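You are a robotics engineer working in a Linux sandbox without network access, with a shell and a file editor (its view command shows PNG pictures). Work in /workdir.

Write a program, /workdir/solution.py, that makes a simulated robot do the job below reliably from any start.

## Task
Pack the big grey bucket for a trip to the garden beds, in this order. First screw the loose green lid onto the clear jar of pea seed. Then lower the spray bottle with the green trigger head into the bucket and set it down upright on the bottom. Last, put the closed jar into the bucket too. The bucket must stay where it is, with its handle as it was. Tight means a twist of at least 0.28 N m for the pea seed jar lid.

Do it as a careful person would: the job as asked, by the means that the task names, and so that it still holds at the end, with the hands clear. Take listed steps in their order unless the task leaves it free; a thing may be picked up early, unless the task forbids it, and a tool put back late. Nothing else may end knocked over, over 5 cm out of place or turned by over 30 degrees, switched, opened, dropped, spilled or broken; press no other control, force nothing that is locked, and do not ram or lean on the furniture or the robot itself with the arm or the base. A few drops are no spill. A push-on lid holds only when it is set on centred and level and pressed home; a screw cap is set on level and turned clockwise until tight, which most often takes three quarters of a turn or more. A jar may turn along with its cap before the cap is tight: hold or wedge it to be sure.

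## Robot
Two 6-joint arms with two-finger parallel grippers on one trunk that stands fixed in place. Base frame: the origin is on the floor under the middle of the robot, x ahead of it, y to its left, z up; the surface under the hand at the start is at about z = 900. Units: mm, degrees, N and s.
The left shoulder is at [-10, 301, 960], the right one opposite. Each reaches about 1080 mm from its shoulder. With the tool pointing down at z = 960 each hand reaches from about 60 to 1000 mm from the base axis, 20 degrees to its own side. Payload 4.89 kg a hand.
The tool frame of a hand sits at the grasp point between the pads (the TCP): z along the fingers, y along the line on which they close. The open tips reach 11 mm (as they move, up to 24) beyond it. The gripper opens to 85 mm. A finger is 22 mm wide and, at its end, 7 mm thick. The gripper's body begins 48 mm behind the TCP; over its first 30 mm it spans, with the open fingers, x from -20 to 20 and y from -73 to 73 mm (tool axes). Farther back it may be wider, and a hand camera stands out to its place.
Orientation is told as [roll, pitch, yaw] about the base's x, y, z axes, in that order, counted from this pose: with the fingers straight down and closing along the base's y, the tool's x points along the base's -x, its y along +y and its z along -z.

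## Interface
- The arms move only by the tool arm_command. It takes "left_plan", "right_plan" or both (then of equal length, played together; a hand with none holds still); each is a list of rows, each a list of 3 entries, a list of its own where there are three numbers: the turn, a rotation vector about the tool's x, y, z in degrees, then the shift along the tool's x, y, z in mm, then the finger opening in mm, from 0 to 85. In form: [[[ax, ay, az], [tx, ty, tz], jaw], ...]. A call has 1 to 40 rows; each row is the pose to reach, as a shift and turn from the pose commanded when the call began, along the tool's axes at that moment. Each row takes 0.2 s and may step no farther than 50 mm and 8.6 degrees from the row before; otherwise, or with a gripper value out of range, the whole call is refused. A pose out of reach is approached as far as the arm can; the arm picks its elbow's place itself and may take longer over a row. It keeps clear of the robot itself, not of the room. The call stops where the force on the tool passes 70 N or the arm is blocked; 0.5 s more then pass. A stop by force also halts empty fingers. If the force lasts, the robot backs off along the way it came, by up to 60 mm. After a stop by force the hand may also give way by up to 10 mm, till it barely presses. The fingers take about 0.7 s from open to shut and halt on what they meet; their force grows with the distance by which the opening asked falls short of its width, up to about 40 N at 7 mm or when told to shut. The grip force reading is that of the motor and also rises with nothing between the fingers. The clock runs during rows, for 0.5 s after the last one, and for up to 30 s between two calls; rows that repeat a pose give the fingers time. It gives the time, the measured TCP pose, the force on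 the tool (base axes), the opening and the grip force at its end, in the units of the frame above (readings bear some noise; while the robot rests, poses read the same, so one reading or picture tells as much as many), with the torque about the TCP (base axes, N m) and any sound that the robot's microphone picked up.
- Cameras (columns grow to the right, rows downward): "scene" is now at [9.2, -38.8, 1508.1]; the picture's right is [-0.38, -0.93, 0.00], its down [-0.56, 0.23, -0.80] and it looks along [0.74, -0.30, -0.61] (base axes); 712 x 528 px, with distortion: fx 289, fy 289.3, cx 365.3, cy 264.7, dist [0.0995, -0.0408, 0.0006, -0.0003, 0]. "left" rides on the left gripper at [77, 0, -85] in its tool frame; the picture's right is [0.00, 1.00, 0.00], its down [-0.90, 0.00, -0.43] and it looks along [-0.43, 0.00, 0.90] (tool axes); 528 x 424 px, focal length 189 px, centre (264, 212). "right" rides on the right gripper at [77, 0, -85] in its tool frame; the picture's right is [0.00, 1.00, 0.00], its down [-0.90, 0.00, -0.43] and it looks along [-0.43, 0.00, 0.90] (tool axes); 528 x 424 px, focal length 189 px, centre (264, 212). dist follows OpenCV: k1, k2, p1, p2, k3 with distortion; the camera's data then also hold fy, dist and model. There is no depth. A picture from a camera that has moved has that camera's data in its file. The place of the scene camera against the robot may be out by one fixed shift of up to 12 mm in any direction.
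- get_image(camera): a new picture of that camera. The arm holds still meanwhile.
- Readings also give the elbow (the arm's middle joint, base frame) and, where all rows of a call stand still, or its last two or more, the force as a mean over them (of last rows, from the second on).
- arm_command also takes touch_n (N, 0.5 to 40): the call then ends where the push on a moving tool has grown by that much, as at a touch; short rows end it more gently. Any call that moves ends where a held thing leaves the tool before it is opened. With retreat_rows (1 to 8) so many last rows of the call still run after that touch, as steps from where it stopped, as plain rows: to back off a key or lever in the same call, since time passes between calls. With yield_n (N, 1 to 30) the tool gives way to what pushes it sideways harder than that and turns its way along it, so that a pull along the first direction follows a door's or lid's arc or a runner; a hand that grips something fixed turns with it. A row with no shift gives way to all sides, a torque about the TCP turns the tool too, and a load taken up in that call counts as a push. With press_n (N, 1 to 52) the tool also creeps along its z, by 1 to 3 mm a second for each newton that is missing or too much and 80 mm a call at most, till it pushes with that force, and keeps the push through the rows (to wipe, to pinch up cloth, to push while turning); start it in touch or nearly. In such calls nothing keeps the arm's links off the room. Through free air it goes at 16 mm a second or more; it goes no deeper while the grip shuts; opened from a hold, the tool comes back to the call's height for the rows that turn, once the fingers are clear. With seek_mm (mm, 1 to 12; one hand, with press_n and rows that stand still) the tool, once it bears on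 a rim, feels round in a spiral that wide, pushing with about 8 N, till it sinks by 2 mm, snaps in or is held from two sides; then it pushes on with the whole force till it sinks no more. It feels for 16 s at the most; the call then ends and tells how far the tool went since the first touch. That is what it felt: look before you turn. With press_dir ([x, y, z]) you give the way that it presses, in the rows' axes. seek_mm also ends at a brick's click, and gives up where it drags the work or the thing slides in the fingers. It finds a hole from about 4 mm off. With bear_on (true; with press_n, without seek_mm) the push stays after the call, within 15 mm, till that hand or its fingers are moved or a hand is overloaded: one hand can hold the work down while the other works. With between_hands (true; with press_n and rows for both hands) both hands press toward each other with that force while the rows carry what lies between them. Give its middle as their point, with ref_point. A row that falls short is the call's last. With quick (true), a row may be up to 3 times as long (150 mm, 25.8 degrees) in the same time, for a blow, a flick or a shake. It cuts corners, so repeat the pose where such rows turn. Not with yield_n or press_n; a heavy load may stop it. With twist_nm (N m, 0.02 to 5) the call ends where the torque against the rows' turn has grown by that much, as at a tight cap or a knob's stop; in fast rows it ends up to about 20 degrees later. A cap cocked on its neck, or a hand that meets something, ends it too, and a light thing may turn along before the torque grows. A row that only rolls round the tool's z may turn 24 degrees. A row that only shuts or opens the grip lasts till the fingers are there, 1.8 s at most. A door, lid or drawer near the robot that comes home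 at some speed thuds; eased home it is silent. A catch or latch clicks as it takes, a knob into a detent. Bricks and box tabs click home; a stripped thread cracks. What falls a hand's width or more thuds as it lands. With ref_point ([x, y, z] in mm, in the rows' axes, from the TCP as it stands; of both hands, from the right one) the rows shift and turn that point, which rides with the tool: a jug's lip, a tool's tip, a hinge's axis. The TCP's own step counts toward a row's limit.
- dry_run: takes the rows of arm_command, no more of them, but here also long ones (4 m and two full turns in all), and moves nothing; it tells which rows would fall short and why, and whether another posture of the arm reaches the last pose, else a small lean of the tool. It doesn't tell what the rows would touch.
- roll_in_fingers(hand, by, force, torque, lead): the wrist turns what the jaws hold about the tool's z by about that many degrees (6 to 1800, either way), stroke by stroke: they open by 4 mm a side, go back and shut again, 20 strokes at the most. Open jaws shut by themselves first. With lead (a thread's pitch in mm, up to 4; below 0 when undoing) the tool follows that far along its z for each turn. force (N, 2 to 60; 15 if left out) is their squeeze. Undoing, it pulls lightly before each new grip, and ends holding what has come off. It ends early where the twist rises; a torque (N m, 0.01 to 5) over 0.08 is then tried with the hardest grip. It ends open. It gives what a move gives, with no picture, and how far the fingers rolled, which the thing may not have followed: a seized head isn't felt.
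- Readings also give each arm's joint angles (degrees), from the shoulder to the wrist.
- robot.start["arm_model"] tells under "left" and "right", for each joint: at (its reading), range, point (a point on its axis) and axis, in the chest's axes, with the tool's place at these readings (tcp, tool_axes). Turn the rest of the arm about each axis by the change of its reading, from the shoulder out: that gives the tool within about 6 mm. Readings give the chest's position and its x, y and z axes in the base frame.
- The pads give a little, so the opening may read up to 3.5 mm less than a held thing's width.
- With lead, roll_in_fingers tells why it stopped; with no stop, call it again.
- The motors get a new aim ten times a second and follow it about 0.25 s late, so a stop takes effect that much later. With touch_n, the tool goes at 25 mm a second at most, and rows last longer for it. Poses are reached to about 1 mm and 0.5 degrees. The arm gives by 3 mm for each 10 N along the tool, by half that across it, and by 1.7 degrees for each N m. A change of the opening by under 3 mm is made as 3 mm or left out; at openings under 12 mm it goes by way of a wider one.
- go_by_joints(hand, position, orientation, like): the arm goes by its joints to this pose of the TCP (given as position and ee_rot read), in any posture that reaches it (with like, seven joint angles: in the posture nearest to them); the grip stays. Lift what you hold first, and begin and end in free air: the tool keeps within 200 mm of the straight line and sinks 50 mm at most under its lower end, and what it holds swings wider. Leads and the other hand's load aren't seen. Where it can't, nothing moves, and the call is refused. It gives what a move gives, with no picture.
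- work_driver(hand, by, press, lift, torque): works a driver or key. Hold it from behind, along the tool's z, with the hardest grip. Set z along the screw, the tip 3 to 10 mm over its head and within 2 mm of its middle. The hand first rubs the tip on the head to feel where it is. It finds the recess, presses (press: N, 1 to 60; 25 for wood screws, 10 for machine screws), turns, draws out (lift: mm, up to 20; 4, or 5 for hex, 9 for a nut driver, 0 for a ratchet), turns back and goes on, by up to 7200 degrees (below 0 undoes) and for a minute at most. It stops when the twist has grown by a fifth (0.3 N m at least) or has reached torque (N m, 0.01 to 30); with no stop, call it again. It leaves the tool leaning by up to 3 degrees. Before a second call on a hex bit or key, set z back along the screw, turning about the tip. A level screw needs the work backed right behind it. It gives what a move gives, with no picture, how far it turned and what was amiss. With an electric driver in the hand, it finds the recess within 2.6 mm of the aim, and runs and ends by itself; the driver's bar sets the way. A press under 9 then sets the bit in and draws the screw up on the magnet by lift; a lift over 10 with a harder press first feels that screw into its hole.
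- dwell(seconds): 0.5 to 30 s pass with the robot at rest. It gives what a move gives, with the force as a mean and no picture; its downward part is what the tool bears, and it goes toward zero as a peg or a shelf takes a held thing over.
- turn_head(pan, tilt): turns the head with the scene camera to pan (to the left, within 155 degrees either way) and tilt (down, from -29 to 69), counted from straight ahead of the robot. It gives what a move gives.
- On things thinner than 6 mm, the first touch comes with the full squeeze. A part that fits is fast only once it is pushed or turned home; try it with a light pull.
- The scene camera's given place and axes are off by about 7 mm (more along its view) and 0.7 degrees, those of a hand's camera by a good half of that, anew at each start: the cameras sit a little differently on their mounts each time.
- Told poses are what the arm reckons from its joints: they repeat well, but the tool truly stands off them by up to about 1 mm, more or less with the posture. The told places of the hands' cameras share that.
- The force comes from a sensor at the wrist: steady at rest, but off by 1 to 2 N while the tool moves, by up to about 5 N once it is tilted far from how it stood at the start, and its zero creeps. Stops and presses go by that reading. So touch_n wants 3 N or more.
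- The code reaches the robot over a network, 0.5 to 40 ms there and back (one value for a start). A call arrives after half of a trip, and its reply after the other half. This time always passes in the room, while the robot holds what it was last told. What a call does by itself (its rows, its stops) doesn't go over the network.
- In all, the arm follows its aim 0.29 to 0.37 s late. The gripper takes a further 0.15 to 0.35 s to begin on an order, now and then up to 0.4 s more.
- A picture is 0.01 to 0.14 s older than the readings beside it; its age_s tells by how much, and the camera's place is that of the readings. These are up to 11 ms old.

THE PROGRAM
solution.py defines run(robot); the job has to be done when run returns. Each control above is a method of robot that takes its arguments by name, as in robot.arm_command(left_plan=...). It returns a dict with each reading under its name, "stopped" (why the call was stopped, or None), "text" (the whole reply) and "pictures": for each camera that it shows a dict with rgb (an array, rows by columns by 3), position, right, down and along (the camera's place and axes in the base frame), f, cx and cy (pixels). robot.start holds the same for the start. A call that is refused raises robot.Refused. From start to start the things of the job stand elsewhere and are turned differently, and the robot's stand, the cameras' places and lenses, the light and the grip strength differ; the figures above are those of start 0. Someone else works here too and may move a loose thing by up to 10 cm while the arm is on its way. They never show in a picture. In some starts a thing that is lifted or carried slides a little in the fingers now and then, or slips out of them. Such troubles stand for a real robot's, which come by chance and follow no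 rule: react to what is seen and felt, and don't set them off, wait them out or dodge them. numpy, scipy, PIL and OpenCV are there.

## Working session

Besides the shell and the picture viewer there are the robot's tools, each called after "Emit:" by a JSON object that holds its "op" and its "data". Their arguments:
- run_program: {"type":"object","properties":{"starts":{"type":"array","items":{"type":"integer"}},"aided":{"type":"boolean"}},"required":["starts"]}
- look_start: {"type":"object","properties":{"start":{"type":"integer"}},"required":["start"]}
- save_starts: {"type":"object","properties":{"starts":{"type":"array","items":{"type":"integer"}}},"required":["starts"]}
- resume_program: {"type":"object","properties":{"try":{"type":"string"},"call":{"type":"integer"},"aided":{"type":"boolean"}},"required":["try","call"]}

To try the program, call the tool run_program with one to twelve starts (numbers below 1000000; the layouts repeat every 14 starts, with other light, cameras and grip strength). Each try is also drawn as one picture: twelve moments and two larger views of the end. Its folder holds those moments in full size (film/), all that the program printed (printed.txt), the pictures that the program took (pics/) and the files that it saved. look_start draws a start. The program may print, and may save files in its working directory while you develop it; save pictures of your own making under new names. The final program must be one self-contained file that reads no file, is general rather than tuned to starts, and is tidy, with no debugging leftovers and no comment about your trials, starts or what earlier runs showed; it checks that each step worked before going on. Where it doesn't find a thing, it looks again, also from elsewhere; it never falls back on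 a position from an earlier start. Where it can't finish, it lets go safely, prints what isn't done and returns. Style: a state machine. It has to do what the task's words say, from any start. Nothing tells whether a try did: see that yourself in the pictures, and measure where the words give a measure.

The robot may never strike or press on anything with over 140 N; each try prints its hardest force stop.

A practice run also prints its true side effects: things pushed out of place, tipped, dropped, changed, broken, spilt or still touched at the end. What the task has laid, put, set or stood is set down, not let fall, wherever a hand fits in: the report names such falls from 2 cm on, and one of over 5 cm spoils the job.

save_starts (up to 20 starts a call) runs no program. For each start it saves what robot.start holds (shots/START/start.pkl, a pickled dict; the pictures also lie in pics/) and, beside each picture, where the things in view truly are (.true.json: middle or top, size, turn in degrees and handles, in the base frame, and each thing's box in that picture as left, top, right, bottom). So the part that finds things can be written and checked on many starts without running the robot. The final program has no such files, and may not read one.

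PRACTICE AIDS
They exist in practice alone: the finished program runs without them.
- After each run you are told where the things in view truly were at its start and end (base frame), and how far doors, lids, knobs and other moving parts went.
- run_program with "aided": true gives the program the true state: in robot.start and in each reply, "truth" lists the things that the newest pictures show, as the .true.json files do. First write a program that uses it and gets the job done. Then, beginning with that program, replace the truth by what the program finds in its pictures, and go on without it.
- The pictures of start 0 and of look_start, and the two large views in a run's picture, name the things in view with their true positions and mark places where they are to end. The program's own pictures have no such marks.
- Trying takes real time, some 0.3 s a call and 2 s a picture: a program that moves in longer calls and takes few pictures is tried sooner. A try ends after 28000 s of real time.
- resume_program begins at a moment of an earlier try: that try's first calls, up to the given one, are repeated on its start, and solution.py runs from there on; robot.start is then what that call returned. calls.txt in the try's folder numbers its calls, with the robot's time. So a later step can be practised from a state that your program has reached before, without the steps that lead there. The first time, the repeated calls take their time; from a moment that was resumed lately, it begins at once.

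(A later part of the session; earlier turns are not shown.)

```bash
cd /workdir; cat src/a_head.py src/b_vision.py
```

```text
"""Pack the bucket: screw the lid onto the pea jar, stand the spray bottle in the bucket, add the jar.

The states run in this order:

    survey -> measure -> take_lid -> hold_jar -> seat_lid -> screw_lid -> leave_jar
           -> measure -> pack_bottle -> pack_jar -> inspect

The right hand holds the jar while the left one turns the lid. A lid that is upside down, on its edge
or hemmed in is first laid ready (turn_lid_over, shift_lid), and one that already sits on the jar is
gripped there (reach_lid). A jar that has fallen over or is hemmed in is stood ready (shift_jar).
A step whose check fails leads to recover, which frees the hands and has the table surveyed anew.
A state that comes round too often leads to give_up.

Lengths are in mm and angles in degrees, in the base frame unless a name says otherwise.
"""
import copy
import itertools
import math
from collections import Counter, namedtuple

import cv2
import numpy as np
from scipy.optimize import differential_evolution, least_squares
from scipy.spatial.transform import Rotation

# ---------------------------------------------------------------------------------------------
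# The things. Heights count from the surface that a thing stands on.
# ---------------------------------------------------------------------------------------------
TABLE, TABLE_EDGE = 900.0, 330.0
TABLE_TOP = np.array([[300.0, -800.0], [1100.0, 600.0]])  # the corners of the part that is searched
NEARBY = 170.0                                           # how far from its last place a thing is looked for

LID_RADIUS, LID_HEIGHT = 28.75, 15.2
JAR_RADIUS, JAR_HEIGHT, JAR_CLOSED_HEIGHT = 34.0, 103.0, 106.8
BAND_RADIUS, BAND_HEIGHT = 27.0, 87.7                    # the green band under the jar's neck
BOTTLE_RADIUS, BOTTLE_HEIGHT = 37.0, 225.0
HEAD_MIDDLE = 212.0                                      # of the bottle's trigger head
LID_GRIP, JAR_GRIP, GLASS_GRIP, HEAD_GRIP = 23.5, 104.0, 70.0, 205.0   # where the TCP is when each is held
BUCKET_HEIGHT, BUCKET_FLOOR = 265.0, 4.0
BUCKET_FOOT_RADIUS, BUCKET_RIM_RADIUS, BUCKET_FLARE = 101.0, 136.0, 0.11

UP = np.array([0.0, 0.0, 1.0])
FINGERS_DOWN = np.diag([-1.0, 1.0, -1.0])
CAMERA_ON_TOOL = np.array([77.0, 0.0, -85.0])
LINK_RADIUS, TRUNK_RADIUS = 48.0, 140.0
ROOMY, TIGHT = 30.0, 3.0                                 # the room that is wished for, and the least that will do
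STAND_OFF = 60.0                                         # how far short of a grip the hand has a last look


class Trouble(Exception):
    """A step did not work."""


# ---------------------------------------------------------------------------------------------
# Geometry
# ---------------------------------------------------------------------------------------------
def unit(v):
    return v / np.linalg.norm(v, axis=-1, keepdims=True)


def wrap(angle):
    return (angle + 180.0) % 360.0 - 180.0


def turn(axis, angle):
    return Rotation.from_rotvec(np.multiply(axis, angle), degrees=True).as_matrix()


def toward(heading):
    return np.array([math.cos(math.radians(heading)), math.sin(math.radians(heading)), 0.0])


def heading_of(v):
    return math.degrees(math.atan2(v[1], v[0]))


def at_height(p, z):
    return np.array([p[0], p[1], z], float)


def apart(a, b):
    """Distance as seen from above."""
    return math.hypot(a[0] - b[0], a[1] - b[1])


def circle(radius, z, count=48):
    a = np.linspace(0.0, 2.0 * math.pi, count, endpoint=False)
    return np.c_[radius * np.cos(a), radius * np.sin(a), np.full(count, float(z))]


def lattice(xs, ys, zs):
    return np.stack(np.meshgrid(xs, ys, zs, indexing="ij"), -1).reshape(-1, 3).astype(float)


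def rounded_box(low, high, radius):
    directions = unit(np.array([d for d in lattice(*[(-1, 0, 1)] * 3) if d.any()]))
    corners = lattice(*zip(np.add(low, radius), np.subtract(high, radius)))
    return (corners[:, None] + radius * directions).reshape(-1, 3)


class Place(namedtuple("Place", "p R")):
    """Position and axes of a thing or a tool, or an array of them."""

    def carry(self, points):
        return points @ np.swapaxes(self.R, -1, -2) + (self.p if self.p.ndim == 1 else self.p[..., None, :])

    def local(self, points):
        return (points - self.p) @ self.R

    def then(self, inner):
        """The place of something that has the place inner in this one's frame."""
        return Place(self.p + (self.R @ inner.p[..., None])[..., 0], self.R @ inner.R)

    def inverse(self):
        return Place(-self.p @ self.R, self.R.T)

    @property
    def heading(self):
        return aim_of(self)[5]

    @property
    def tilt(self):
        return math.degrees(math.acos(np.clip(self.R[2, 2], -1.0, 1.0)))


def standing(x, y, z=TABLE, heading=0.0):
    return Place(np.array([x, y, z], float), turn(UP, heading))


# An aim is six numbers: a position, a tilt about x and y, and a heading. It places the thing in
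# the hand or, if there is none, the upright counterpart of the tool.
def place_of(aims):
    flat = np.reshape(aims, (-1, 6))
    tilts = Rotation.from_rotvec(flat[:, 3:] * (1, 1, 0), degrees=True)
    turns = tilts * Rotation.from_rotvec(flat[:, 3:] * (0, 0, 1), degrees=True)
    return Place(aims[..., :3], turns.as_matrix().reshape(aims.shape[:-1] + (3, 3)))


def aim_of(place):
    tilt = unit(np.cross(UP, place.R[:, 2]) + (1e-12, 0.0, 0.0)) * place.tilt
    return np.r_[place.p, tilt[:2], heading_of(turn(tilt, 1.0).T @ place.R[:, 0])]


def aim(p, heading, lean=0.0, bearing=None):
    """An aim whose lower end swings out by lean toward a bearing, by default toward its heading."""
    bearing = np.radians(heading if bearing is None else bearing)
    angles = np.stack(np.broadcast_arrays(lean * np.sin(bearing), -lean * np.cos(bearing), heading), -1)
    return np.concatenate(np.broadcast_arrays(np.asarray(p, float), angles), -1)


def raised(aims, by):
    return aims + (0.0, 0.0, by, 0.0, 0.0, 0.0)


def between(waypoints, counts):
    """Aims along straight legs between waypoints, so many to each leg."""
    legs = [waypoints[..., :1, :]]
    for i, count in enumerate(counts):
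        shares = np.linspace(0.0, 1.0, count + 1)[1:, None]
        legs.append(waypoints[..., i:i + 1, :] * (1.0 - shares) + waypoints[..., i + 1:i + 2, :] * shares)
    return np.concatenate(legs, -2)
# ---------------------------------------------------------------------------------------------
# Seeing. A shape is a list of convex parts, each given by its corners in the thing's own frame.
# ---------------------------------------------------------------------------------------------
LID_SHAPE = [np.r_[circle(LID_RADIUS, 0.0), circle(LID_RADIUS, LID_HEIGHT - 1.0),
                   circle(LID_RADIUS - 1.0, LID_HEIGHT)]]
CAPPED_SHAPE = [np.r_[LID_SHAPE[0] + (JAR_CLOSED_HEIGHT - LID_HEIGHT) * UP, circle(BAND_RADIUS, BAND_HEIGHT - 1.0)]]
BAND_SHAPE = [circle(BAND_RADIUS, BAND_HEIGHT)]
HEAD_SHAPE = [rounded_box((-33.6, -11.6, 204.6), (44.1, 11.6, BOTTLE_HEIGHT), 3.6),
              rounded_box((-35.2, -9.6, 190.7), (13.9, 9.6, 210.0), 3.6)]
BUCKET_SHAPE = [np.r_[circle(BUCKET_FOOT_RADIUS, 2.0, 72), circle(BUCKET_RIM_RADIUS - 8.0, BUCKET_HEIGHT - 20.0, 72)],
                np.r_[circle(BUCKET_RIM_RADIUS, BUCKET_HEIGHT - 8.0, 72), circle(BUCKET_RIM_RADIUS, BUCKET_HEIGHT, 72)]]

# How freely a fit may shift along x, y, z and turn about them.
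SLIDING, SLIDING_AND_TURNING = (30, 30, 0, 0, 0, 0), (30, 30, 0, 0, 0, 30)
BETWEEN_PADS, BETWEEN_PADS_AND_TIPPING = (15, 1, 15, 0, 0, 0), (15, 1, 15, 0, 5, 0)

Edges = namedtuple("Edges", "points pixels normals")    # model points and where they were seen
Sighting = namedtuple("Sighting", "place support view edges")


class Camera:
    """What is known of one camera: its white level and how it sits off its told place."""

    def __init__(self, picture):
        self.offset = np.zeros(6)
        self.white = np.ones(3)
        view = View(picture, self)
        pixels = view.project(lattice(range(380, 680, 10), range(-350, 350, 10), [TABLE]))
        wood = view.sample(view.rgb, pixels[view.shows(pixels)])
        level = np.median(wood.mean(1))
        wood = wood[wood.mean(1) > 0.75 * level]
        unclipped = wood[wood.max(1) < 250.0]
        cast = np.median(unclipped / unclipped.mean(1, keepdims=True), 0) if len(unclipped) > 30 else 1.0
        self.white = self.white * cast * level


class View:
    """One picture, with colours counted from the white of the table."""

    def __init__(self, picture, camera):
        self.camera = camera
        self.told = Place(np.asarray(picture["position"], float),
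                          np.column_stack([picture[axis] for axis in ("right", "down", "along")]))
        self.focal = np.array([picture["f"], picture.get("fy", picture["f"])])
        self.centre = np.array([picture["cx"], picture["cy"]]) - 0.5
        self.distortion = np.asarray(picture.get("dist", np.zeros(5)), float)
        self.rgb = (picture["rgb"] / camera.white).astype(np.float32)
        self.smooth = cv2.GaussianBlur(self.rgb, (0, 0), 0.7)
        red, green, blue = cv2.split(self.smooth)
        self.excess = green - np.maximum(red, blue)
        self.green = self.excess / (green + 0.1)

    def eye(self, offset=None):
        offset = self.camera.offset if offset is None else offset
        return Place(self.told.carry(offset[:3]), self.told.R @ turn(offset[3:], 1.0))

    def project(self, points, offset=None):
        local = self.eye(offset).local(points)
        x, y = (local[..., i] / np.maximum(local[..., 2], 1.0) for i in (0, 1))
        k1, k2, p1, p2, k3 = self.distortion
        r2 = np.minimum(x * x + y * y, 2.5)
        gain = 1.0 + r2 * (k1 + r2 * (k2 + r2 * k3))
        bent = np.stack([x * gain + 2 * p1 * x * y + p2 * (r2 + 2 * x * x),
                         y * gain + 2 * p2 * x * y + p1 * (r2 + 2 * y * y)], -1)
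        return bent * self.focal + self.centre

    def on_level(self, pixel, z):
        """The point at height z that a pixel shows, or None."""
        flat = np.reshape((np.asarray(pixel, float) - self.centre) / self.focal, (1, 1, 2))
        eye = self.eye()
        ray = eye.R @ np.append(cv2.undistortPoints(flat, np.eye(3), self.distortion).ravel(), 1.0)
        return eye.p + ray * (z - eye.p[2]) / ray[2] if ray[2] * (z - eye.p[2]) > 0 else None

    def shows(self, pixels):
        rows, columns = self.green.shape
        return np.all((pixels > 2) & (pixels < (columns - 3, rows - 3)), -1)

    @staticmethod
    def sample(image, pixels):
        """Bilinear values of an image at any array of pixel positions."""
        flat = np.clip(pixels.reshape(-1, 2), -1e4, 1e4).astype(np.float32)
        padded = np.resize(flat, (len(flat) // 512 + 1, 512, 2))
        values = cv2.remap(image, padded, None, cv2.INTER_LINEAR, borderMode=cv2.BORDER_REPLICATE)
        return values.reshape((-1,) + image.shape[2:])[:len(flat)].reshape(pixels.shape[:-1] + image.shape[2:])

    def outline(self, shape, place):
        """Points round the silhouette of a shape, with their pixels and outward normals."""
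        hulls = []
        for part in shape:
            pixels = self.project(place.carry(part)).astype(np.float32)
            order = cv2.convexHull(pixels, returnPoints=False).ravel()
            hulls.append((part[order], pixels[order]))
        found = []
        for corners, pixels in hulls:
            sides = np.roll(pixels, -1, 0) - pixels
            ends = np.r_[0.0, np.cumsum(np.linalg.norm(sides, axis=1))]
            along = np.linspace(0.0, ends[-1], int(np.clip(ends[-1] / 1.5, 24, 160)), endpoint=False)
            i = np.searchsorted(ends, along, "right") - 1
            share = (along - ends[i]) / np.maximum(ends[i + 1] - ends[i], 1e-9)
            points = corners[i] + share[:, None] * (np.roll(corners, -1, 0)[i] - corners[i])
            normals = unit(np.c_[sides[i, 1], -sides[i, 0]] + 1e-9)
            seen = self.project(place.carry(points))
            free = [all(other is pixels or cv2.pointPolygonTest(other, tuple(q), False) < 0 for _, other in hulls)
                    for q in seen + 1.5 * normals]
            found.append((points[free], seen[free], normals[free]))
        return Edges(*map(np.concatenate, zip(*found)))

    def green_edges(self, outline, reach):
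        """Where, within reach of an outline, green gives way to something else."""
        steps = np.arange(-reach - 2.0, reach + 2.01, 0.25)
        probes = outline.pixels[:, None] + steps[:, None] * outline.normals[:, None]
        green = self.sample(self.green, probes)
        fall = np.minimum(green[:, :-10], 0.25) - np.maximum(green[:, 10:], 0.0)
        rough = np.argmax(fall - 0.003 * np.abs(steps[5:-5]), 1)
        colour = self.sample(self.smooth, probes)
        change = np.linalg.norm(colour[:, 7:-3] - colour[:, 3:-7], axis=2)
        weights = change ** 4 * (np.abs(np.arange(change.shape[1]) - rough[:, None]) <= 7) + 1e-12
        shift = weights @ steps[5:-5] / weights.sum(1)
        good = (fall[np.arange(len(rough)), rough] > 0.055) & self.shows(outline.pixels)
        pixels = outline.pixels + shift[:, None] * outline.normals
        return Edges(outline.points[good], pixels[good], outline.normals[good])

    def green_lines(self, outline, reach):
        """Where, within reach of an outline, a thin green line runs."""
        steps = np.arange(-reach - 4.0, reach + 4.01, 0.25)
        probes = outline.pixels[:, None] + steps[:, None] * outline.normals[:, None]
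        excess = np.maximum(self.sample(self.excess, probes), 0.0)
        ridge = excess[:, 14:-14] - (excess[:, :-28] + excess[:, 28:]) / 2
        height = ridge.max(1)
        weights = np.maximum(ridge - 0.5 * height[:, None], 0.0) + 1e-12
        weights *= np.abs(np.arange(ridge.shape[1]) - ridge.argmax(1)[:, None]) <= 10
        shift = weights @ steps[14:-14] / weights.sum(1)
        good = (height > 0.016) & self.shows(outline.pixels)
        pixels = outline.pixels + shift[:, None] * outline.normals
        return Edges(outline.points[good], pixels[good], outline.normals[good])

    def plain_edges(self, outline, reach):
        """Where, within reach of an outline, a plain grey surface ends."""
        steps = np.arange(-reach - 2.0, reach + 2.01, 0.25)
        colour = self.sample(self.smooth, outline.pixels[:, None] + steps[:, None] * outline.normals[:, None])
        inner, outer = colour[:, 2:-10], colour[:, 10:-2]
        change = np.linalg.norm(outer - inner, axis=2) * (np.ptp(inner, axis=2) < 0.12)
        change *= np.exp(-0.5 * (steps[6:-6] / reach) ** 2)
        peak = change.argmax(1)
        weights = change ** 4 * (np.abs(np.arange(change.shape[1]) - peak[:, None]) <= 5) + 1e-12
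        shift = weights @ steps[6:-6] / weights.sum(1)
        good = (change.max(1) > 0.06) & self.shows(outline.pixels)
        pixels = outline.pixels + shift[:, None] * outline.normals
        return Edges(outline.points[good], pixels[good], outline.normals[good])

    def misfit(self, edges, place, offset=None):
        return np.sum((self.project(place.carry(edges.points), offset) - edges.pixels) * edges.normals, 1)

    def adjust(self, edges, guess, freedom, slack):
        """Shifts and turns a place to fit edges; freedom is the leeway of its x, y, z and three turns."""
        free = np.flatnonzero(freedom)

        def moved(numbers):
            change = np.zeros(6)
            change[free] = numbers * np.take(freedom, free)
            return Place(guess.p + change[:3], turn(change[3:], 1.0) @ guess.R)

        fit = least_squares(lambda v: np.r_[self.misfit(edges, moved(v)), 0.5 * v],
                            np.zeros(len(free)), loss="cauchy", f_scale=slack, max_nfev=25)
        return moved(fit.x)

    def fit(self, shape, guess, freedom, trace, reaches=(6.0, 4.0, 2.0, 2.0)):
        """Lays a shape over its picture, which trace finds near an outline."""
        place, loose = guess, np.maximum(freedom, (0, 0, 5, 0, 0, 0))
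        for reach in reaches:
            outline = self.outline(shape, place)
            edges = trace(outline, reach)
            if len(edges.points) < 10:
                return Sighting(guess, 0.0, self, edges)
            place = self.adjust(edges, place, loose, reach / 4.0)
        close = np.abs(self.misfit(edges, place)) < 1.0
        edges = Edges(*(column[close] for column in edges))
        rise = place.p[2] - guess.p[2]
        if not freedom[2]:
            eye = self.eye().p
            if abs(rise) > 8.0 + 0.1 * abs(eye[2] - guess.p[2]):
                return Sighting(guess, 0.0, self, edges)
            place = self.adjust(edges, Place(place.p - rise * UP, place.R), freedom, 4.0)
        return Sighting(place, close.sum() / len(outline.points), self, edges)

    def green_patches(self):
        """The pixels of each solid green patch."""
        patches = []
        for least in (0.06, 0.13):                       # a sheen takes away much of the green
            mask = cv2.morphologyEx((self.green > least).astype(np.uint8), cv2.MORPH_OPEN, np.ones((3, 3), np.uint8))
            count, labels, stats, _ = cv2.connectedComponentsWithStats(mask)
            patches += [np.argwhere(labels == i)[:, ::-1].astype(float)
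                        for i in range(1, count) if stats[i, cv2.CC_STAT_AREA] >= 30]
        return patches

    def silhouette(self, shape, place):
        drawn = np.zeros(self.green.shape, np.uint8)
        for part in shape:
            pixels = np.clip(self.project(place.carry(part)), -2000, 2000)
            cv2.fillConvexPoly(drawn, cv2.convexHull(np.round(pixels * 8).astype(np.int32)), 1, shift=3)
        return drawn

    def overlap(self, patch, shape, place):
        """Intersection over union of a patch and the silhouette of a shape."""
        drawn = self.silhouette(shape, place)
        shared = drawn[patch[:, 1].astype(int), patch[:, 0].astype(int)].sum()
        return shared / (len(patch) + drawn.sum() - shared)

    def without(self, shape, place):
        """This view with the green of a known thing taken out, so that it is not taken for another."""
        view = copy.copy(self)
        view.green = self.green * (1 - cv2.dilate(self.silhouette(shape, place), np.ones((7, 7), np.uint8)))
        return view


def region(near):
    """The lower and upper x, y to search: the table, or the part of it near a point."""
    if near is None:
        return TABLE_TOP
    return np.clip(near[:2] + np.array([[-NEARBY], [NEARBY]]), *TABLE_TOP)


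def within(point, bounds):
    return point is not None and np.all((bounds[0] < point[:2]) & (point[:2] < bounds[1]))


def best_sighting(sightings, least):
    best = max(sightings, key=lambda s: s.support, default=None)
    return best if best and best.support >= least else None


def on_side(point, height, heading):
    """The place of a round thing that lies with its top toward a heading, from a point so high up on its axis."""
    return place_of(aim(point - height * toward(heading), heading, -90.0))


def sight_discs(view, bounds, floor, heading, shape, radius):
    """Sightings of the green disc of a thing of some radius, which may stand or lie on its side."""
    height, sightings = (shape[0][:, 2].min() + shape[0][:, 2].max()) / 2.0, []
    for patch in view.green_patches():
        upright, fallen = (view.on_level(patch.mean(0), floor + z) for z in (height, radius))
        if within(upright, bounds):
            guess = standing(*upright[:2], floor, heading)
            overlap = view.overlap(patch, shape, guess)
            if overlap > 0.5:
                sightings.append(view.fit(shape, guess, SLIDING, view.green_edges))
            guess = max((on_side(fallen, height, heading + by) for by in range(-75, 91, 15)),
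                        key=lambda place: view.overlap(patch, shape, place))
            if view.overlap(patch, shape, guess) > max(0.6, overlap + 0.05):
                sightings.append(view.fit(shape, guess, SLIDING_AND_TURNING, view.green_edges))
    return sightings


def find_lid(view, bounds, floor, heading=0.0):
    """The lid, lying level or standing on its edge."""
    return best_sighting(sight_discs(view, bounds, floor, heading, LID_SHAPE, LID_RADIUS), 0.6)


def is_hollow(lid):
    """Whether a sighting of the level lid shows its inside, which is shaded near the wall."""
    def greens(radii):
        rings = np.array([circle(radius, LID_HEIGHT) for radius in radii])
        return lid.view.sample(lid.view.smooth, lid.view.project(lid.place.carry(rings)))[..., 1]

    return np.median(greens(range(21, 25)).min(0)) < 0.88 * np.median(greens(range(4, 10)))


def find_bottle(view, bounds, floor, heading=None):
    """The upright spray bottle, known by its head. Its x axis points to the nozzle, whose side may be known."""
    sightings = []
    for patch in view.green_patches():
        middle = view.on_level(patch.mean(0), floor + HEAD_MIDDLE)
        if not within(middle, bounds):
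            continue
        guesses = [standing(*(middle - 2.0 * toward(h))[:2], floor, h) for h in range(0, 360, 10)]
        overlaps = [view.overlap(patch, HEAD_SHAPE, guess) for guess in guesses]
        if max(overlaps) > 0.45:
            first = int(np.argmax(overlaps))
            ways = [view.fit(HEAD_SHAPE, guess, SLIDING_AND_TURNING, view.green_edges)
                    for guess in (guesses[first], guesses[first - 18])
                    if heading is None or abs(wrap(guess.heading - heading)) < 91.0]
            sightings.append(max(ways, key=lambda s: s.support + nozzle_evidence(view, s.place)))
    return best_sighting(sightings, 0.5)


def nozzle_evidence(view, bottle):
    """How plain and white the picture is where the nozzle should be."""
    colours = view.sample(view.rgb, view.project(bottle.carry(lattice([49, 52, 55], [-4, 0, 4], [212, 217, 222]))))
    return float(np.median(np.minimum(colours.min(1), 1.0)))


def find_open_jar(view, bounds, floor, heading=0.0):
    """The open jar, known by the green band round its neck."""
    step = 1.5
    xs, ys = (np.arange(low, high, step) for low, high in bounds.T)
    pixels = view.project(lattice(xs, ys, [floor + BAND_HEIGHT]))
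    plan = (np.clip(view.sample(view.green, pixels), 0.0, 0.2) * view.shows(pixels)).reshape(len(xs), len(ys))
    plan = cv2.morphologyEx(plan, cv2.MORPH_TOPHAT, cv2.getStructuringElement(cv2.MORPH_ELLIPSE, (13, 13)))
    radius = np.hypot(*np.mgrid[-26:27, -26:27]) * step
    band, beside = np.abs(radius - BAND_RADIUS) < 1.6, (np.abs(radius - 34.0) < 2.5) | (np.abs(radius - 19.5) < 2.5)
    score = cv2.filter2D(plan, -1, (band / band.sum() - beside / beside.sum()).astype(np.float32))
    peaks = np.argwhere((score > 0.012) & (score == cv2.dilate(score, np.ones((31, 31), np.uint8))))
    guesses = [standing(xs[i], ys[j], floor, heading) for i, j in peaks]
    return best_sighting([view.fit(BAND_SHAPE, guess, SLIDING, view.green_lines, (3, 2, 2)) for guess in guesses], 0.5)


def find_closed_jar(view, bounds, floor, heading=0.0):
    """The jar, upright or fallen, known by the lid on it."""
    sightings = []
    for sighting in sight_discs(view, bounds, floor, heading, CAPPED_SHAPE, JAR_RADIUS):
        place, height = sighting.place, (BAND_HEIGHT - 1.0 + JAR_CLOSED_HEIGHT) / 2.0
        if place.tilt < 45.0:
            sightings.append(sighting)
        else:
            ways = place, on_side(place.carry(height * UP), height, place.heading + 180.0)
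            evidence = [glass_evidence(view, way) for way in ways]
            if max(evidence) > 0.02:
                sightings.append(sighting._replace(place=ways[np.argmax(evidence)]))
    return best_sighting(sightings, 0.6)


def glass_evidence(view, jar):
    """How green the picture is where the jar's tinted glass, its peas and its cream label should be."""
    pixels = view.project(jar.carry(lattice([0], range(-24, 25, 6), range(6, 67, 6))))
    return float(np.mean(view.sample(view.smooth, pixels) @ (-0.5, 1.0, -0.5) * view.shows(pixels)))


def bucket_scores(view, centres, blur):
    """For each centre, how much the picture has a bucket's edges there and plain grey between them."""
    smooth = cv2.GaussianBlur(view.rgb, (0, 0), blur)
    slopes = np.dstack([cv2.Sobel(smooth.mean(2), -1, *order, scale=blur / 3.0) for order in ((1, 0), (0, 1))])
    rough = cv2.blur(np.abs(view.smooth - cv2.GaussianBlur(view.smooth, (0, 0), 2.0)).mean(2), (5, 5))
    plain = (np.ptp(smooth, axis=2) < 0.12) & (rough < 0.02) & (smooth.mean(2) < 0.92)

    def radius(height):
        return BUCKET_FOOT_RADIUS + BUCKET_FLARE * height

    def wall(bearings, heights, radii):
        return centres[:, None] + np.stack(np.broadcast_arrays(
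            radii * np.cos(bearings), radii * np.sin(bearings), heights), -1)

    to_eye = view.eye().p - centres
    facing = np.arctan2(to_eye[:, 1:2], to_eye[:, :1])
    grazing = np.arccos(np.minimum(radius(to_eye[:, 2:]) / np.hypot(to_eye[:, :1], to_eye[:, 1:2]), 1.0))
    heights, full = np.linspace(10.0, 230.0, 9), np.linspace(-math.pi, math.pi, 41)
    curves = [wall(facing + full, BUCKET_HEIGHT, BUCKET_RIM_RADIUS),
              wall(facing + grazing * np.linspace(-1.0, 1.0, 9), 2.0, BUCKET_FOOT_RADIUS),
              wall(facing + grazing, heights, radius(heights)), wall(facing - grazing, heights, radius(heights))]
    responses = []
    for curve in curves:
        pixels = view.project(curve)
        middles, along = (pixels[:, 1:] + pixels[:, :-1]) / 2, unit(np.diff(pixels, axis=1) + 1e-6)
        slope = view.sample(slopes, middles)
        across = np.abs(slope[..., 0] * along[..., 1] - slope[..., 1] * along[..., 0])
        responses.append(np.clip(across - 2.0 * np.abs(np.sum(slope * along, -1)), -0.05, 0.15) * view.shows(middles))
    inside = view.project(np.concatenate([wall(facing + full[::4], z, 0.75 * radius(z)) for z in (30, 140, 250)], 1))
    filled = (view.sample(plain.astype(np.float32), inside) * view.shows(inside)).mean(1)
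    return np.concatenate(responses, 1).mean(1) / 0.15 + 0.5 * filled


def find_bucket(view, bounds, floor, heading=0.0):
    """The upright bucket, known by its outline."""
    step = 10.0 if bounds is TABLE_TOP else 5.0
    centres = lattice(*(np.arange(low, high, step) for low, high in bounds.T), [floor])
    centre = centres[np.argmax(bucket_scores(view, centres, 2.0))]
    centres = centre + lattice(*[np.arange(-12.0, 13.0, 2.0)] * 2, [0.0])
    scores = bucket_scores(view, centres, 1.2)
    if scores.max() < 0.65:
        return None
    guess = standing(*centres[np.argmax(scores)], heading)
    return best_sighting([view.fit(BUCKET_SHAPE, guess, SLIDING, view.plain_edges, (4.0, 3.0, 2.0))], 0.45)


def find_in_hand(view, tool, grip, shape, freedom):
    """The grip on a held shape as the hand's camera sees it; the thing may have slid between the pads."""
    view = copy.copy(view)
    view.told = tool.inverse().then(view.told)
    held = grip.inverse()
    shape, down = [held.carry(part) for part in shape], -UP @ tool.R * (1, 0, 1)
    kept = view.fit(shape, standing(0, 0, 0), freedom, view.green_edges, (3, 2, 2))
    slid = max((view.fit(shape, standing(*down * by), freedom, view.green_edges, (10, 6, 3, 2, 2))
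                for by in (0, 12, 24, 36)), key=lambda s: s.support)
    best = slid if slid.support > kept.support + 0.1 else kept
    return best_sighting([best._replace(place=best.place.then(held).inverse())], 0.35)


def calibrate(camera, sightings):
    """Finds how a hand's camera sits from sightings of one thing. Gives its place, or None if it did not keep it."""
    spread = np.array([3.0, 3.0, 3.0, 0.35, 0.35, 0.35])

    def misfits(numbers):
        offset, place = numbers[:6], standing(*numbers[6:], sightings[-1].place.p[2])
        return np.concatenate([offset / spread] + [
            s.view.misfit(s.edges, place, offset) * 12.0 / math.sqrt(len(s.edges.points)) for s in sightings])

    camera.offset = least_squares(misfits, np.r_[camera.offset, sightings[-1].place.p[:2]]).x[:6]
    places = [s.view.adjust(s.edges, s.place, SLIDING, 4.0) for s in sightings]
    if max(apart(place.p, places[-1].p) for place in places) > 2.5:
        camera.offset = np.zeros(6)
        return None
    return places[-1]
```

```bash
cd /workdir; cat src/c_room.py src/d_plan.py src/e_hand.py
```

```text
# ---------------------------------------------------------------------------------------------
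# Room to move. Arrays of places with any leading axes are judged at once.
# ---------------------------------------------------------------------------------------------
def balls(points, radius):
    return np.c_[points, np.full(len(points), float(radius))]


def hand_balls(opening):
    """The gripper and its camera as balls in the tool frame."""
    tip, pad = np.interp(opening, [22, 58, 75, 85], [23, 20, 15, 11]), opening / 2
    joints = np.array([[0, pad + 3, tip - 7], [0, pad + 5, tip - 32], [0, pad + 24, tip - 45], [0, 61, -80]])
    finger = between(joints, (2, 2, 4))
    fingers = [finger * (1, side, 1) + (x, 0, 0) for side in (-1, 1) for x in (-9, 9)]
    return np.r_[balls(np.concatenate(fingers), 7), balls(lattice([0], [-25, 0, 25], [-70, -90]), 22),
                 balls(lattice([0], [0], np.arange(-115, -241, -25)), 40),
                 balls(lattice([-45], [-10, 10], [-89, -101, -113]), 10), balls(lattice([50], [0], [-105]), 14),
                 balls(lattice([70, 89], [-7, 7], [-89, -100, -110]), 8)]


# A solid is a list of upright slabs with round ends: from x, to x, radius, from z, to z.
Body = namedtuple("Body", "slabs balls")
BODIES = {
    "lid": Body([(0, 0, LID_RADIUS, 0, LID_HEIGHT)], balls(circle(LID_RADIUS - 7, 7, 12), 8)),
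    "jar": Body([(0, 0, JAR_RADIUS, 0, 80), (0, 0, LID_RADIUS, 0, JAR_CLOSED_HEIGHT)],
                np.r_[balls(circle(JAR_RADIUS - 5, 5, 12), 5), balls(lattice([0], [0], [34, 55, 76]), JAR_RADIUS)]),
    "bottle": Body([(0, 0, BOTTLE_RADIUS, 0, 125), (0, 0, 27, 0, 145), (0, 0, 17, 0, 195), (36, 42, 8, 150, 205),
                    (-27, 47, 13, 190, BOTTLE_HEIGHT)],
                   np.r_[balls(circle(BOTTLE_RADIUS - 5, 5, 12), 5), balls(lattice([0], [0], [37, 60, 83, 106]), 37),
                         balls(lattice([-24, 10, 45], [0], [HEAD_MIDDLE]), 14),
                         balls(lattice([40], [0], [160, 185]), 10)]),
}


def off_slab(points, slab):
    x0, x1, radius, z0, z1 = slab
    x, y, z = np.moveaxis(points, -1, 0)
    beside = np.sqrt((x - np.clip(x, x0, x1)) ** 2 + y * y) - radius
    beyond = np.maximum(z0 - z, z - z1)
    return np.where((beside > 0) & (beyond > 0), np.sqrt(beside * beside + beyond * beyond), np.maximum(beside, beyond))


def off_bucket(points):
    """Distance to the bucket's wall and to the ring that holds its rim, spout and hanging handle."""
    r, z = np.sqrt(points[..., 0] ** 2 + points[..., 1] ** 2), points[..., 2]
    wall = np.abs(r - BUCKET_FOOT_RADIUS + 2.0 - BUCKET_FLARE * z) - 2.0
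    beside, beyond = np.maximum(np.abs(r - 142.0) - 14.0, 0.0), np.maximum(np.abs(z - BUCKET_HEIGHT + 20.0) - 20.0, 0.0)
    return np.minimum(np.where(z < BUCKET_HEIGHT, wall, np.inf), np.sqrt(beside * beside + beyond * beyond))


def off_things(things, points, radii):
    """The least distance from a set of balls to the things, given by name and place."""
    least = np.full(points.shape[:-2], np.inf)
    for name, thing in things.items():
        local = thing.local(points)
        for distance in [off_bucket(local)] if name == "bucket" else [off_slab(local, s) for s in BODIES[name].slabs]:
            least = np.minimum(least, (distance - radii).min(-1))
    return least


class Arm:
    """One arm's joints and links, worked out from the place of its tool."""

    def __init__(self, start, side):
        model = start["arm_model"][side]
        points, axes = np.add(model["point"], start["chest position"]), np.array(model["axis"])
        across = unit(axes[1])
        self.base, self.sense, self.ranges = points[0], axes[0][2], np.array(model["range"])
        self.upper, self.lower = (np.linalg.norm(np.cross(points[j] - points[i], across)) for i, j in ((1, 3), (3, 4)))
        self.sideways = abs((points[5] - points[0]) @ across)
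        self.wrist = np.linalg.norm(np.cross(points[6] - points[5], axes[6]))
        self.hand = abs((np.add(model["tcp"], start["chest position"]) - points[5]) @ axes[6])

    def bearing(self, point):
        return heading_of(point - self.base)

    def solve(self, tool, flipped):
        """The joint angles, the reach to spare, and the middles of balls that fill forearm and wrist."""
        def dot(a, b):
            return np.sum(a * b, -1)

        fingers = tool.R[..., 2]
        wrist = tool.p - self.hand * fingers
        x, y, _ = np.moveaxis(wrist - self.base, -1, 0)
        swing = np.arctan2(y, x) - np.arcsin(np.clip(self.sense * self.sideways / np.hypot(x, y), -1.0, 1.0))
        out = np.stack([np.cos(swing), np.sin(swing), 0.0 * swing], -1)
        across = np.cross(UP, out)
        link = unit(np.cross(fingers, across) + 1e-9) * (-1.0 if flipped else 1.0)
        bend = wrist - self.wrist * link
        far, high = dot(bend - self.base, out), bend[..., 2] - self.base[2]
        span = np.hypot(far, high)
        upper, lower = self.upper, self.lower
        elbow = np.arccos(np.clip((span ** 2 - upper ** 2 - lower ** 2) / (2.0 * upper * lower), -1.0, 1.0))
        shoulder = np.arctan2(far, high) - np.arctan2(lower * np.sin(elbow), upper + lower * np.cos(elbow))
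        joints = np.degrees(np.stack([
            self.sense * swing, shoulder, 0.0 * swing, elbow,
            math.pi / 2 + shoulder + elbow - np.arctan2(dot(link, out), link[..., 2]),
            np.arctan2(dot(fingers, np.cross(across, link)), self.sense * dot(fingers, across)),
            self.sense * np.arctan2(dot(tool.R[..., 1], link), -dot(tool.R[..., 0], link))], -1))
        joints[..., 4] = wrap(joints[..., 4] - self.ranges[4].mean()) + self.ranges[4].mean()
        corners = [self.base + upper * (np.sin(shoulder)[..., None] * out + np.cos(shoulder)[..., None] * UP),
                   bend - self.sense * self.sideways * across, bend, wrist]
        spare = np.minimum(upper + lower - span, np.hypot(x, y) - self.sideways - 30.0)
        return joints, spare, between(np.stack(corners, -2), (7, 3, 2))

    def room(self, tool, things, opening, flipped=False):
        """For each place along paths of the tool: how far, in mm or its like, the arm is from any trouble."""
        joints, spare, links = self.solve(tool, flipped)
        joints = np.unwrap(joints, period=360.0, axis=-2)
        leeway = np.minimum(joints - self.ranges[:, 0], self.ranges[:, 1] - joints)[..., [0, 1, 3, 4, 6]].min(-1)
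        leeway = np.minimum(leeway, 70.0 - np.abs(np.abs(joints[..., 5]) - 90.0))
        hand = hand_balls(opening)
        points = np.concatenate([tool.carry(hand[:, :3]), links], -2)
        radii = np.r_[hand[:, 3], np.full(links.shape[-2], LINK_RADIUS)]
        over_table = np.where(points[..., 0] > TABLE_EDGE - radii, points[..., 2] - radii - TABLE, np.inf).min(-1)
        off_trunk = (np.hypot(points[..., 0], points[..., 1]) - radii).min(-1) - TRUNK_RADIUS
        off_all = off_things(things, points, radii)
        return np.min([1.5 * (spare - 8.0), 3.0 * leeway, 3.0 * over_table, off_trunk, off_all], 0)


# ---------------------------------------------------------------------------------------------
# Planning. A grip is the place of the tool in the frame of what it holds.
# ---------------------------------------------------------------------------------------------
Plan = namedtuple("Plan", "room path load")


class Load(namedtuple("Load", "name grip shape width approach release")):
    """A thing in a grip, with what the hand's camera sees of it and the openings on it, before and after."""

    def by(self, grip):
        return self._replace(grip=grip)


def grip_at(height, heading=0.0, lean=0.0):
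    """The grip on a thing's axis with the fingers leaning along its x."""
    return place_of(aim((0.0, 0.0, height), heading, lean, 0.0)).then(Place(np.zeros(3), FINGERS_DOWN))


def corner_grip(lean):
    """The grip on the lid with leaning fingers, whose lowest corners are just above its lower face."""
    axes = grip_at(0.0, 0.0, lean).R
    return Place(2.5 * UP - axes @ (math.copysign(11.0, lean), 0.0, 20.0), axes)


def glass_grip(lean, camera, heading):
    """The grip on the jar's glass, with the fingers leaning from its axis toward a heading in its frame."""
    return standing(0.0, 0.0, 0.0, heading).then(grip_at(GLASS_GRIP, camera, lean)).then(Place(-5.0 * UP, np.eye(3)))


NO_LOAD = Load(None, grip_at(0.0), None, 0.0, 85.0, 85.0)
LID = Load("lid", grip_at(LID_GRIP), LID_SHAPE, 57.0, 78.0, 72.0)
JAR = Load("jar", grip_at(JAR_GRIP), CAPPED_SHAPE, 57.0, 78.0, 68.0)
GLASS = Load("jar", glass_grip(45.0, 0.0, 0.0), None, 2.0 * JAR_RADIUS, 85.0, 85.0)
BOTTLE = Load("bottle", grip_at(HEAD_GRIP), HEAD_SHAPE, 24.0, 60.0, 42.0)


def short_of(tool, by):
    """The aim of an empty hand so far back from a place of the tool."""
    return aim_of(Place(tool.p - by * tool.R[:, 2], tool.R @ FINGERS_DOWN))


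def room_for_load(aims, load, things):
    others, spheres = {name: place for name, place in things.items() if name != load.name}, BODIES[load.name].balls
    return off_things(others, place_of(aims).carry(spheres[:, :3]), spheres[:, 3])


def room_along(arm, aims, load, things, opening, flipped=False):
    """The room that arm and load have at each aim of one or more paths."""
    others = {name: place for name, place in things.items() if name != load.name}
    room = arm.room(place_of(aims).then(load.grip), others, opening, flipped)
    return np.minimum(room, room_for_load(aims, load, things)) if load.name else room


def roomiest(judge, bounds):
    """The numbers within bounds for which judge, given many sets at once, finds the most room."""
    def cramp(numbers):
        room, cost = judge(numbers)
        least = room.min(-1)
        return cost - least + 3.0 * np.log(np.exp((least[:, None] - room) / 3.0).sum(-1))

    found = differential_evolution(cramp, bounds, maxiter=45, popsize=10, tol=0.0, seed=0, polish=False,
                                   recombination=0.9, vectorized=True, updating="deferred")
    return found.x[:, None]


LOWERING_BOUNDS = [(30, 58), (-270, 270), (-270, 270), (-80, 80), (-80, 80), (0.5, 4), (0, 35), (0.5, 3)]


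def lowering(arm, bucket, numbers):
    """Paths from above the rim to the bucket's floor. They end straight down, but may begin tilted to spare reach."""
    radius, direction, heading, entry_x, entry_y, slide_rate, tilt, tilt_rate = numbers[:, :, None]
    high = np.linspace(1.0, 0.0, 13)
    free = np.maximum(1.2 * high - 0.2, 0.0)
    spot_x, spot_y = radius * np.cos(np.radians(direction)), radius * np.sin(np.radians(direction))
    foot = np.stack(np.broadcast_arrays(spot_x + (entry_x - spot_x) * free ** slide_rate,
                                        spot_y + (entry_y - spot_y) * free ** slide_rate,
                                        BUCKET_FLOOR + high * (BUCKET_HEIGHT + 22.0 + 0.6 * tilt)), -1)
    return aim(bucket.p + foot, heading, tilt * free ** tilt_rate, arm.bearing(bucket.p))


def judge_lowering(arm, load, things, numbers, lead_in=None):
    """The room along each lowering, and what else speaks against it."""
    path = lowering(arm, things["bucket"], numbers)
    if lead_in is not None:
        path = np.concatenate([lead_in, path], 1)
    room = room_along(arm, path, load, things, load.release)
    radius, direction, heading, tilt = numbers[[0, 1, 2, 6]]
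    if load.name == "jar":
        return room, 0.03 * tilt
    left_for_jar = np.interp(np.abs(wrap(heading - direction)), [0, 60, 120, 180], [10, 16, 11, 1]) + (radius - 48) / 2
    return np.c_[room, left_for_jar], 0.2 * tilt


def plan_lowering(arm, load, things, like=None):
    """The best way into the bucket for a gripped load, if asked with a heading like a given one."""
    headings = (-270, 270) if like is None else (like - 20, like + 20)
    best = roomiest(lambda numbers: judge_lowering(arm, load, things, numbers),
                    LOWERING_BOUNDS[:2] + [headings] + LOWERING_BOUNDS[3:])
    return Plan(judge_lowering(arm, load, things, best)[0].min(), lowering(arm, things["bucket"], best)[0], load)


def plan_head_grip(arm, things, side, camera):
    """The best lean for a grip on the bottle's head from behind (side 0) or from the nozzle (side 180)."""
    bottle = aim_of(things["bottle"])
    ahead = bottle[5] + wrap(arm.bearing(things["bucket"].p) + side - bottle[5])

    def load_for(lean):
        return BOTTLE.by(grip_at(HEAD_GRIP, camera, -lean if side else lean))

    def judge(numbers):
        load = load_for(numbers[-1][:, None])
        fingers = things["bottle"].then(load.grip).R[:, 0, :, 2]
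        before = aim(bottle[:3] - STAND_OFF * fingers, bottle[5])
        turned = aim(at_height(0.25 * arm.base + 0.75 * bottle[:3], TABLE + 100.0), numbers[2])
        lead_in = np.broadcast_arrays(before, bottle, raised(bottle, 50.0), turned)
        return judge_lowering(arm, load, things, numbers[:-1], between(np.stack(lead_in, 1), (1, 1, 3)))

    leans = (10, 33) if side else (10, 39)               # more would bring the palm onto the head
    best = roomiest(judge, LOWERING_BOUNDS[:2] + [(ahead - 75, ahead + 75)] + LOWERING_BOUNDS[3:] + [leans])
    room, cost = judge(best)
    return Plan(room.min() - cost[0], lowering(arm, things["bucket"], best[:-1])[0], load_for(best[-1, 0]))


def plan_travel(arm, start, goal, load, things, opening, flipped):
    """The shortest roomy route between two aims: straight, or up, across and down."""
    routes, pulls = [], (0.0, 0.15, 0.3, -0.3)           # toward the shoulder, as shares of the distance
    for heading in start[5] + wrap(goal[5] - start[5]) + np.array([0.0, -360.0, 360.0]):
        end = np.r_[goal[:5], heading]
        routes.append([start, start, end, end])
        for level, *pull in itertools.product((0, 1050, 1130, 1200, 1270, 1340), pulls, pulls):
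            over = np.array([start, end])
            over[:, :2] += np.c_[pull] * (arm.base[:2] - over[:, :2])
            over[:, 2] = np.maximum(over[:, 2], level or over[:, 2].max())
            routes.append([start, over[0], over[1], end])
    routes = np.array(routes)
    aims = between(routes, (8, 24, 8))
    room = room_along(arm, aims, load, things, opening, flipped)
    steps = np.linalg.norm(np.diff(aims, axis=1, prepend=aims[:, :1]) * (1, 1, 1, 3, 3, 2), axis=2)
    gone = np.cumsum(steps, 1)
    near_ends = np.minimum(room[0, 0] + 0.1 * gone, room[:, -1].max() + 0.1 * (gone[:, -1:] - gone))
    cost = gone[:, -1] + 50.0 * (np.minimum(near_ends, ROOMY) - room).max(1)
    if load.name:                                        # a load keeps well over other things and off the table's edge
        low = np.maximum(TIGHT - room_for_load(raised(aims, -ROOMY), load, things), 0.0)
        near_edge = np.maximum(TABLE_EDGE + 200.0 - aims[..., 0], 0.0)
        cost += np.sum(steps * (0.5 * low + 0.02 * near_edge), 1)
    best = np.argmin(cost)
    cramped_start = max(2.0 * TIGHT - room[0, 0], 0.0)
    return Plan(room[best].min() + cramped_start, routes[best], load)


# ---------------------------------------------------------------------------------------------
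# Moving
# ---------------------------------------------------------------------------------------------
PARKED = {"left": aim((400.0, 420.0, 1330.0), 0.0), "right": aim((400.0, -450.0, 1330.0), 0.0)}
LEVEL_LEAN = 87.0                                        # of a hand that holds the jar from the side
WRIST_TURNED = aim((540.0, -330.0, 1350.0), 205.0, LEVEL_LEAN, 25.0)


def camera_at(point, *angles):
    """The aim of an empty hand that brings its camera to a point."""
    return aim(point - place_of(aim(point, *angles)).R @ FINGERS_DOWN @ CAMERA_ON_TOOL, *angles)


def vantage(target, heading, lean, distance):
    """The aim of an empty hand whose camera sees a target from a distance, clear of the fingers."""
    sight = turn(UP, heading) @ turn((0, 1, 0), -lean - 15.0) @ -UP
    return camera_at(target - distance * sight, heading, lean)


class Hand:
    """One arm with its gripper and camera. Both hands share the readings and the places of the things."""

    def __init__(self, robot, side, readings, things):
        self.robot, self.side, self.readings, self.things = robot, side, readings, things
        self.arm, self.camera = Arm(robot.start, side), Camera(robot.start["pictures"][side])
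        self.load, self.flipped, self.opening = NO_LOAD, False, 85.0
        self.trail = []                                  # the way by which the tool went into close quarters

    def reading(self, name):
        return np.asarray(self.readings[f"{self.side}_{name}"], float)

    @property
    def tool(self):
        axes = Rotation.from_euler("xyz", self.reading("ee_rot"), degrees=True).as_matrix() @ FINGERS_DOWN
        return Place(self.reading("position"), axes)

    @property
    def aim(self):
        return aim_of(self.tool.then(self.load.grip.inverse()))

    @property
    def gap(self):
        return float(self.reading("finger_gap"))

    def room(self, aims, load=None, flipped=None):
        return room_along(self.arm, np.asarray(aims), load or self.load, self.things, max(self.gap, self.opening),
                          self.flipped if flipped is None else flipped)

    def room_to_take(self, load, place):
        """The room, up to what is wished for, to reach for a thing at a place and to lift it."""
        fingers = place.then(load.grip).R[:, 2]
        shifts = [-STAND_OFF * fingers, -30.0 * fingers, 10.0 * UP, STAND_OFF * UP]
        return min(self.room([aim_of(Place(place.p + shift, place.R)) for shift in shifts], load).min(), ROOMY)

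    def look(self):
        reply = self.robot.get_image(camera=self.side)
        self.readings.update(reply)
        return View(reply["pictures"][self.side], self.camera)

    def command(self, turns, shifts, **options):
        """Plays rows and tells why they were stopped, if they were."""
        rows = [[list(map(float, w)), list(map(float, d)), self.opening] for w, d in zip(turns, shifts)]
        self.readings.update(self.robot.arm_command(**{f"{self.side}_plan": rows}, **options))
        return self.readings["stopped"]

    def keep_still(self, **options):
        return self.command(np.zeros((3, 3)), np.zeros((3, 3)), **options)

    def set_fingers(self, opening):
        self.opening = float(opening)
        self.keep_still()

    def follow(self, waypoints, step=30.0, **options):
        """Goes through aims by steps of so many mm, and tells why it was stopped, if it was."""
        here, waypoints = self.aim, np.array(waypoints, float)
        waypoints[:, 5] -= 360.0 * round((waypoints[0, 5] - here[5]) / 360.0)
        waypoints = np.r_[[here], waypoints]
        legs = np.diff(waypoints, axis=0)
        turns = np.linalg.norm(legs[:, 3:5], axis=1) + np.abs(legs[:, 5])
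        shifts = np.linalg.norm(legs[:, :3], axis=1) + np.radians(turns) * np.linalg.norm(self.load.grip.p)
        counts = np.ceil(np.maximum(shifts / step, turns / 5.0) + 1e-6).astype(int)
        tools = place_of(between(waypoints, counts)).then(self.load.grip)
        for first in range(1, len(tools.p), 28):
            rows = np.minimum(np.arange(first, min(first + 28, len(tools.p) + 1)), len(tools.p) - 1)
            relative = self.tool.inverse().then(Place(tools.p[rows], tools.R[rows]))
            stopped = self.command(Rotation.from_matrix(relative.R).as_rotvec(degrees=True), relative.p, **options)
            if not stopped and np.linalg.norm(self.tool.p - tools.p[rows[-1]]) > 8.0:
                stopped = "it fell short of its path"
            if stopped:
                break
        reached = np.argmin(np.linalg.norm(tools.p - self.tool.p, axis=1))
        self.trail += [Place(tools.p[i], tools.R[i]) for i in np.r_[0, np.cumsum(counts)] if i < reached] + [self.tool]
        return stopped

    def move(self, *waypoints, **options):
        stopped = self.follow(waypoints, **options)
        if stopped:
            raise Trouble(f"the {self.side} arm was stopped: {stopped}")

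    def withdraw(self):
        """Goes back along the trail, which is shifted as far as the tool has been since."""
        if self.trail:
            shift, held = self.tool.then(self.trail[-1].inverse()), self.load.grip.inverse()
            way = np.array([aim_of(shift.then(place).then(held)) for place in reversed(self.trail)])
            way[:, 5] = np.unwrap(way[:, 5], period=360.0)
            self.go(way, 12.0)

    def legs_to(self, *goals):
        """The legs of a route round the things to the first of the goals that has room, else to the roomiest."""
        plans = []
        for goal in goals:
            if self.room([goal])[0] > TIGHT:
                plans.append(plan_travel(self.arm, self.aim, goal, self.load, self.things,
                                         max(self.gap, self.opening), self.flipped))
                if plans[-1].room > ROOMY / 2:
                    break
        plan = max(plans, key=lambda p: p.room, default=None)
        if plan is None or plan.room < TIGHT:
            raise Trouble(f"the {self.side} arm has no clear way to go")
        return [leg for leg in zip(plan.path, plan.path[1:]) if np.abs(leg[1] - leg[0]).max() > 0.01]

    def go(self, way, step=None):
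        """Moves for good: the way is not to be retraced."""
        try:
            self.move(*way, step=step or (25.0 if self.load.name else 40.0))
        finally:
            self.trail = []

    def travel(self, *goals):
        for leg in self.legs_to(*goals):
            self.go(leg)

    def change_posture(self, goal, flipped):
        """Turns the wrist over, high above the table."""
        tool = place_of(goal).then(NO_LOAD.grip)
        angles = Rotation.from_matrix(tool.R @ FINGERS_DOWN).as_euler("xyz", degrees=True)
        self.readings.update(self.robot.go_by_joints(
            hand=self.side, position=tool.p.tolist(), orientation=angles.tolist(),
            like=self.arm.solve(tool, flipped)[0].tolist()))
        self.flipped = bool(self.reading("joint angles")[5] < 0.0)
        if self.flipped != flipped:
            raise Trouble(f"the {self.side} wrist did not turn over")

    def park(self):
        if self.flipped:
            self.travel(WRIST_TURNED)
            self.change_posture(PARKED[self.side], False)
        elif np.abs(self.aim - PARKED[self.side]).max() > 5.0:
            self.travel(PARKED[self.side])
```

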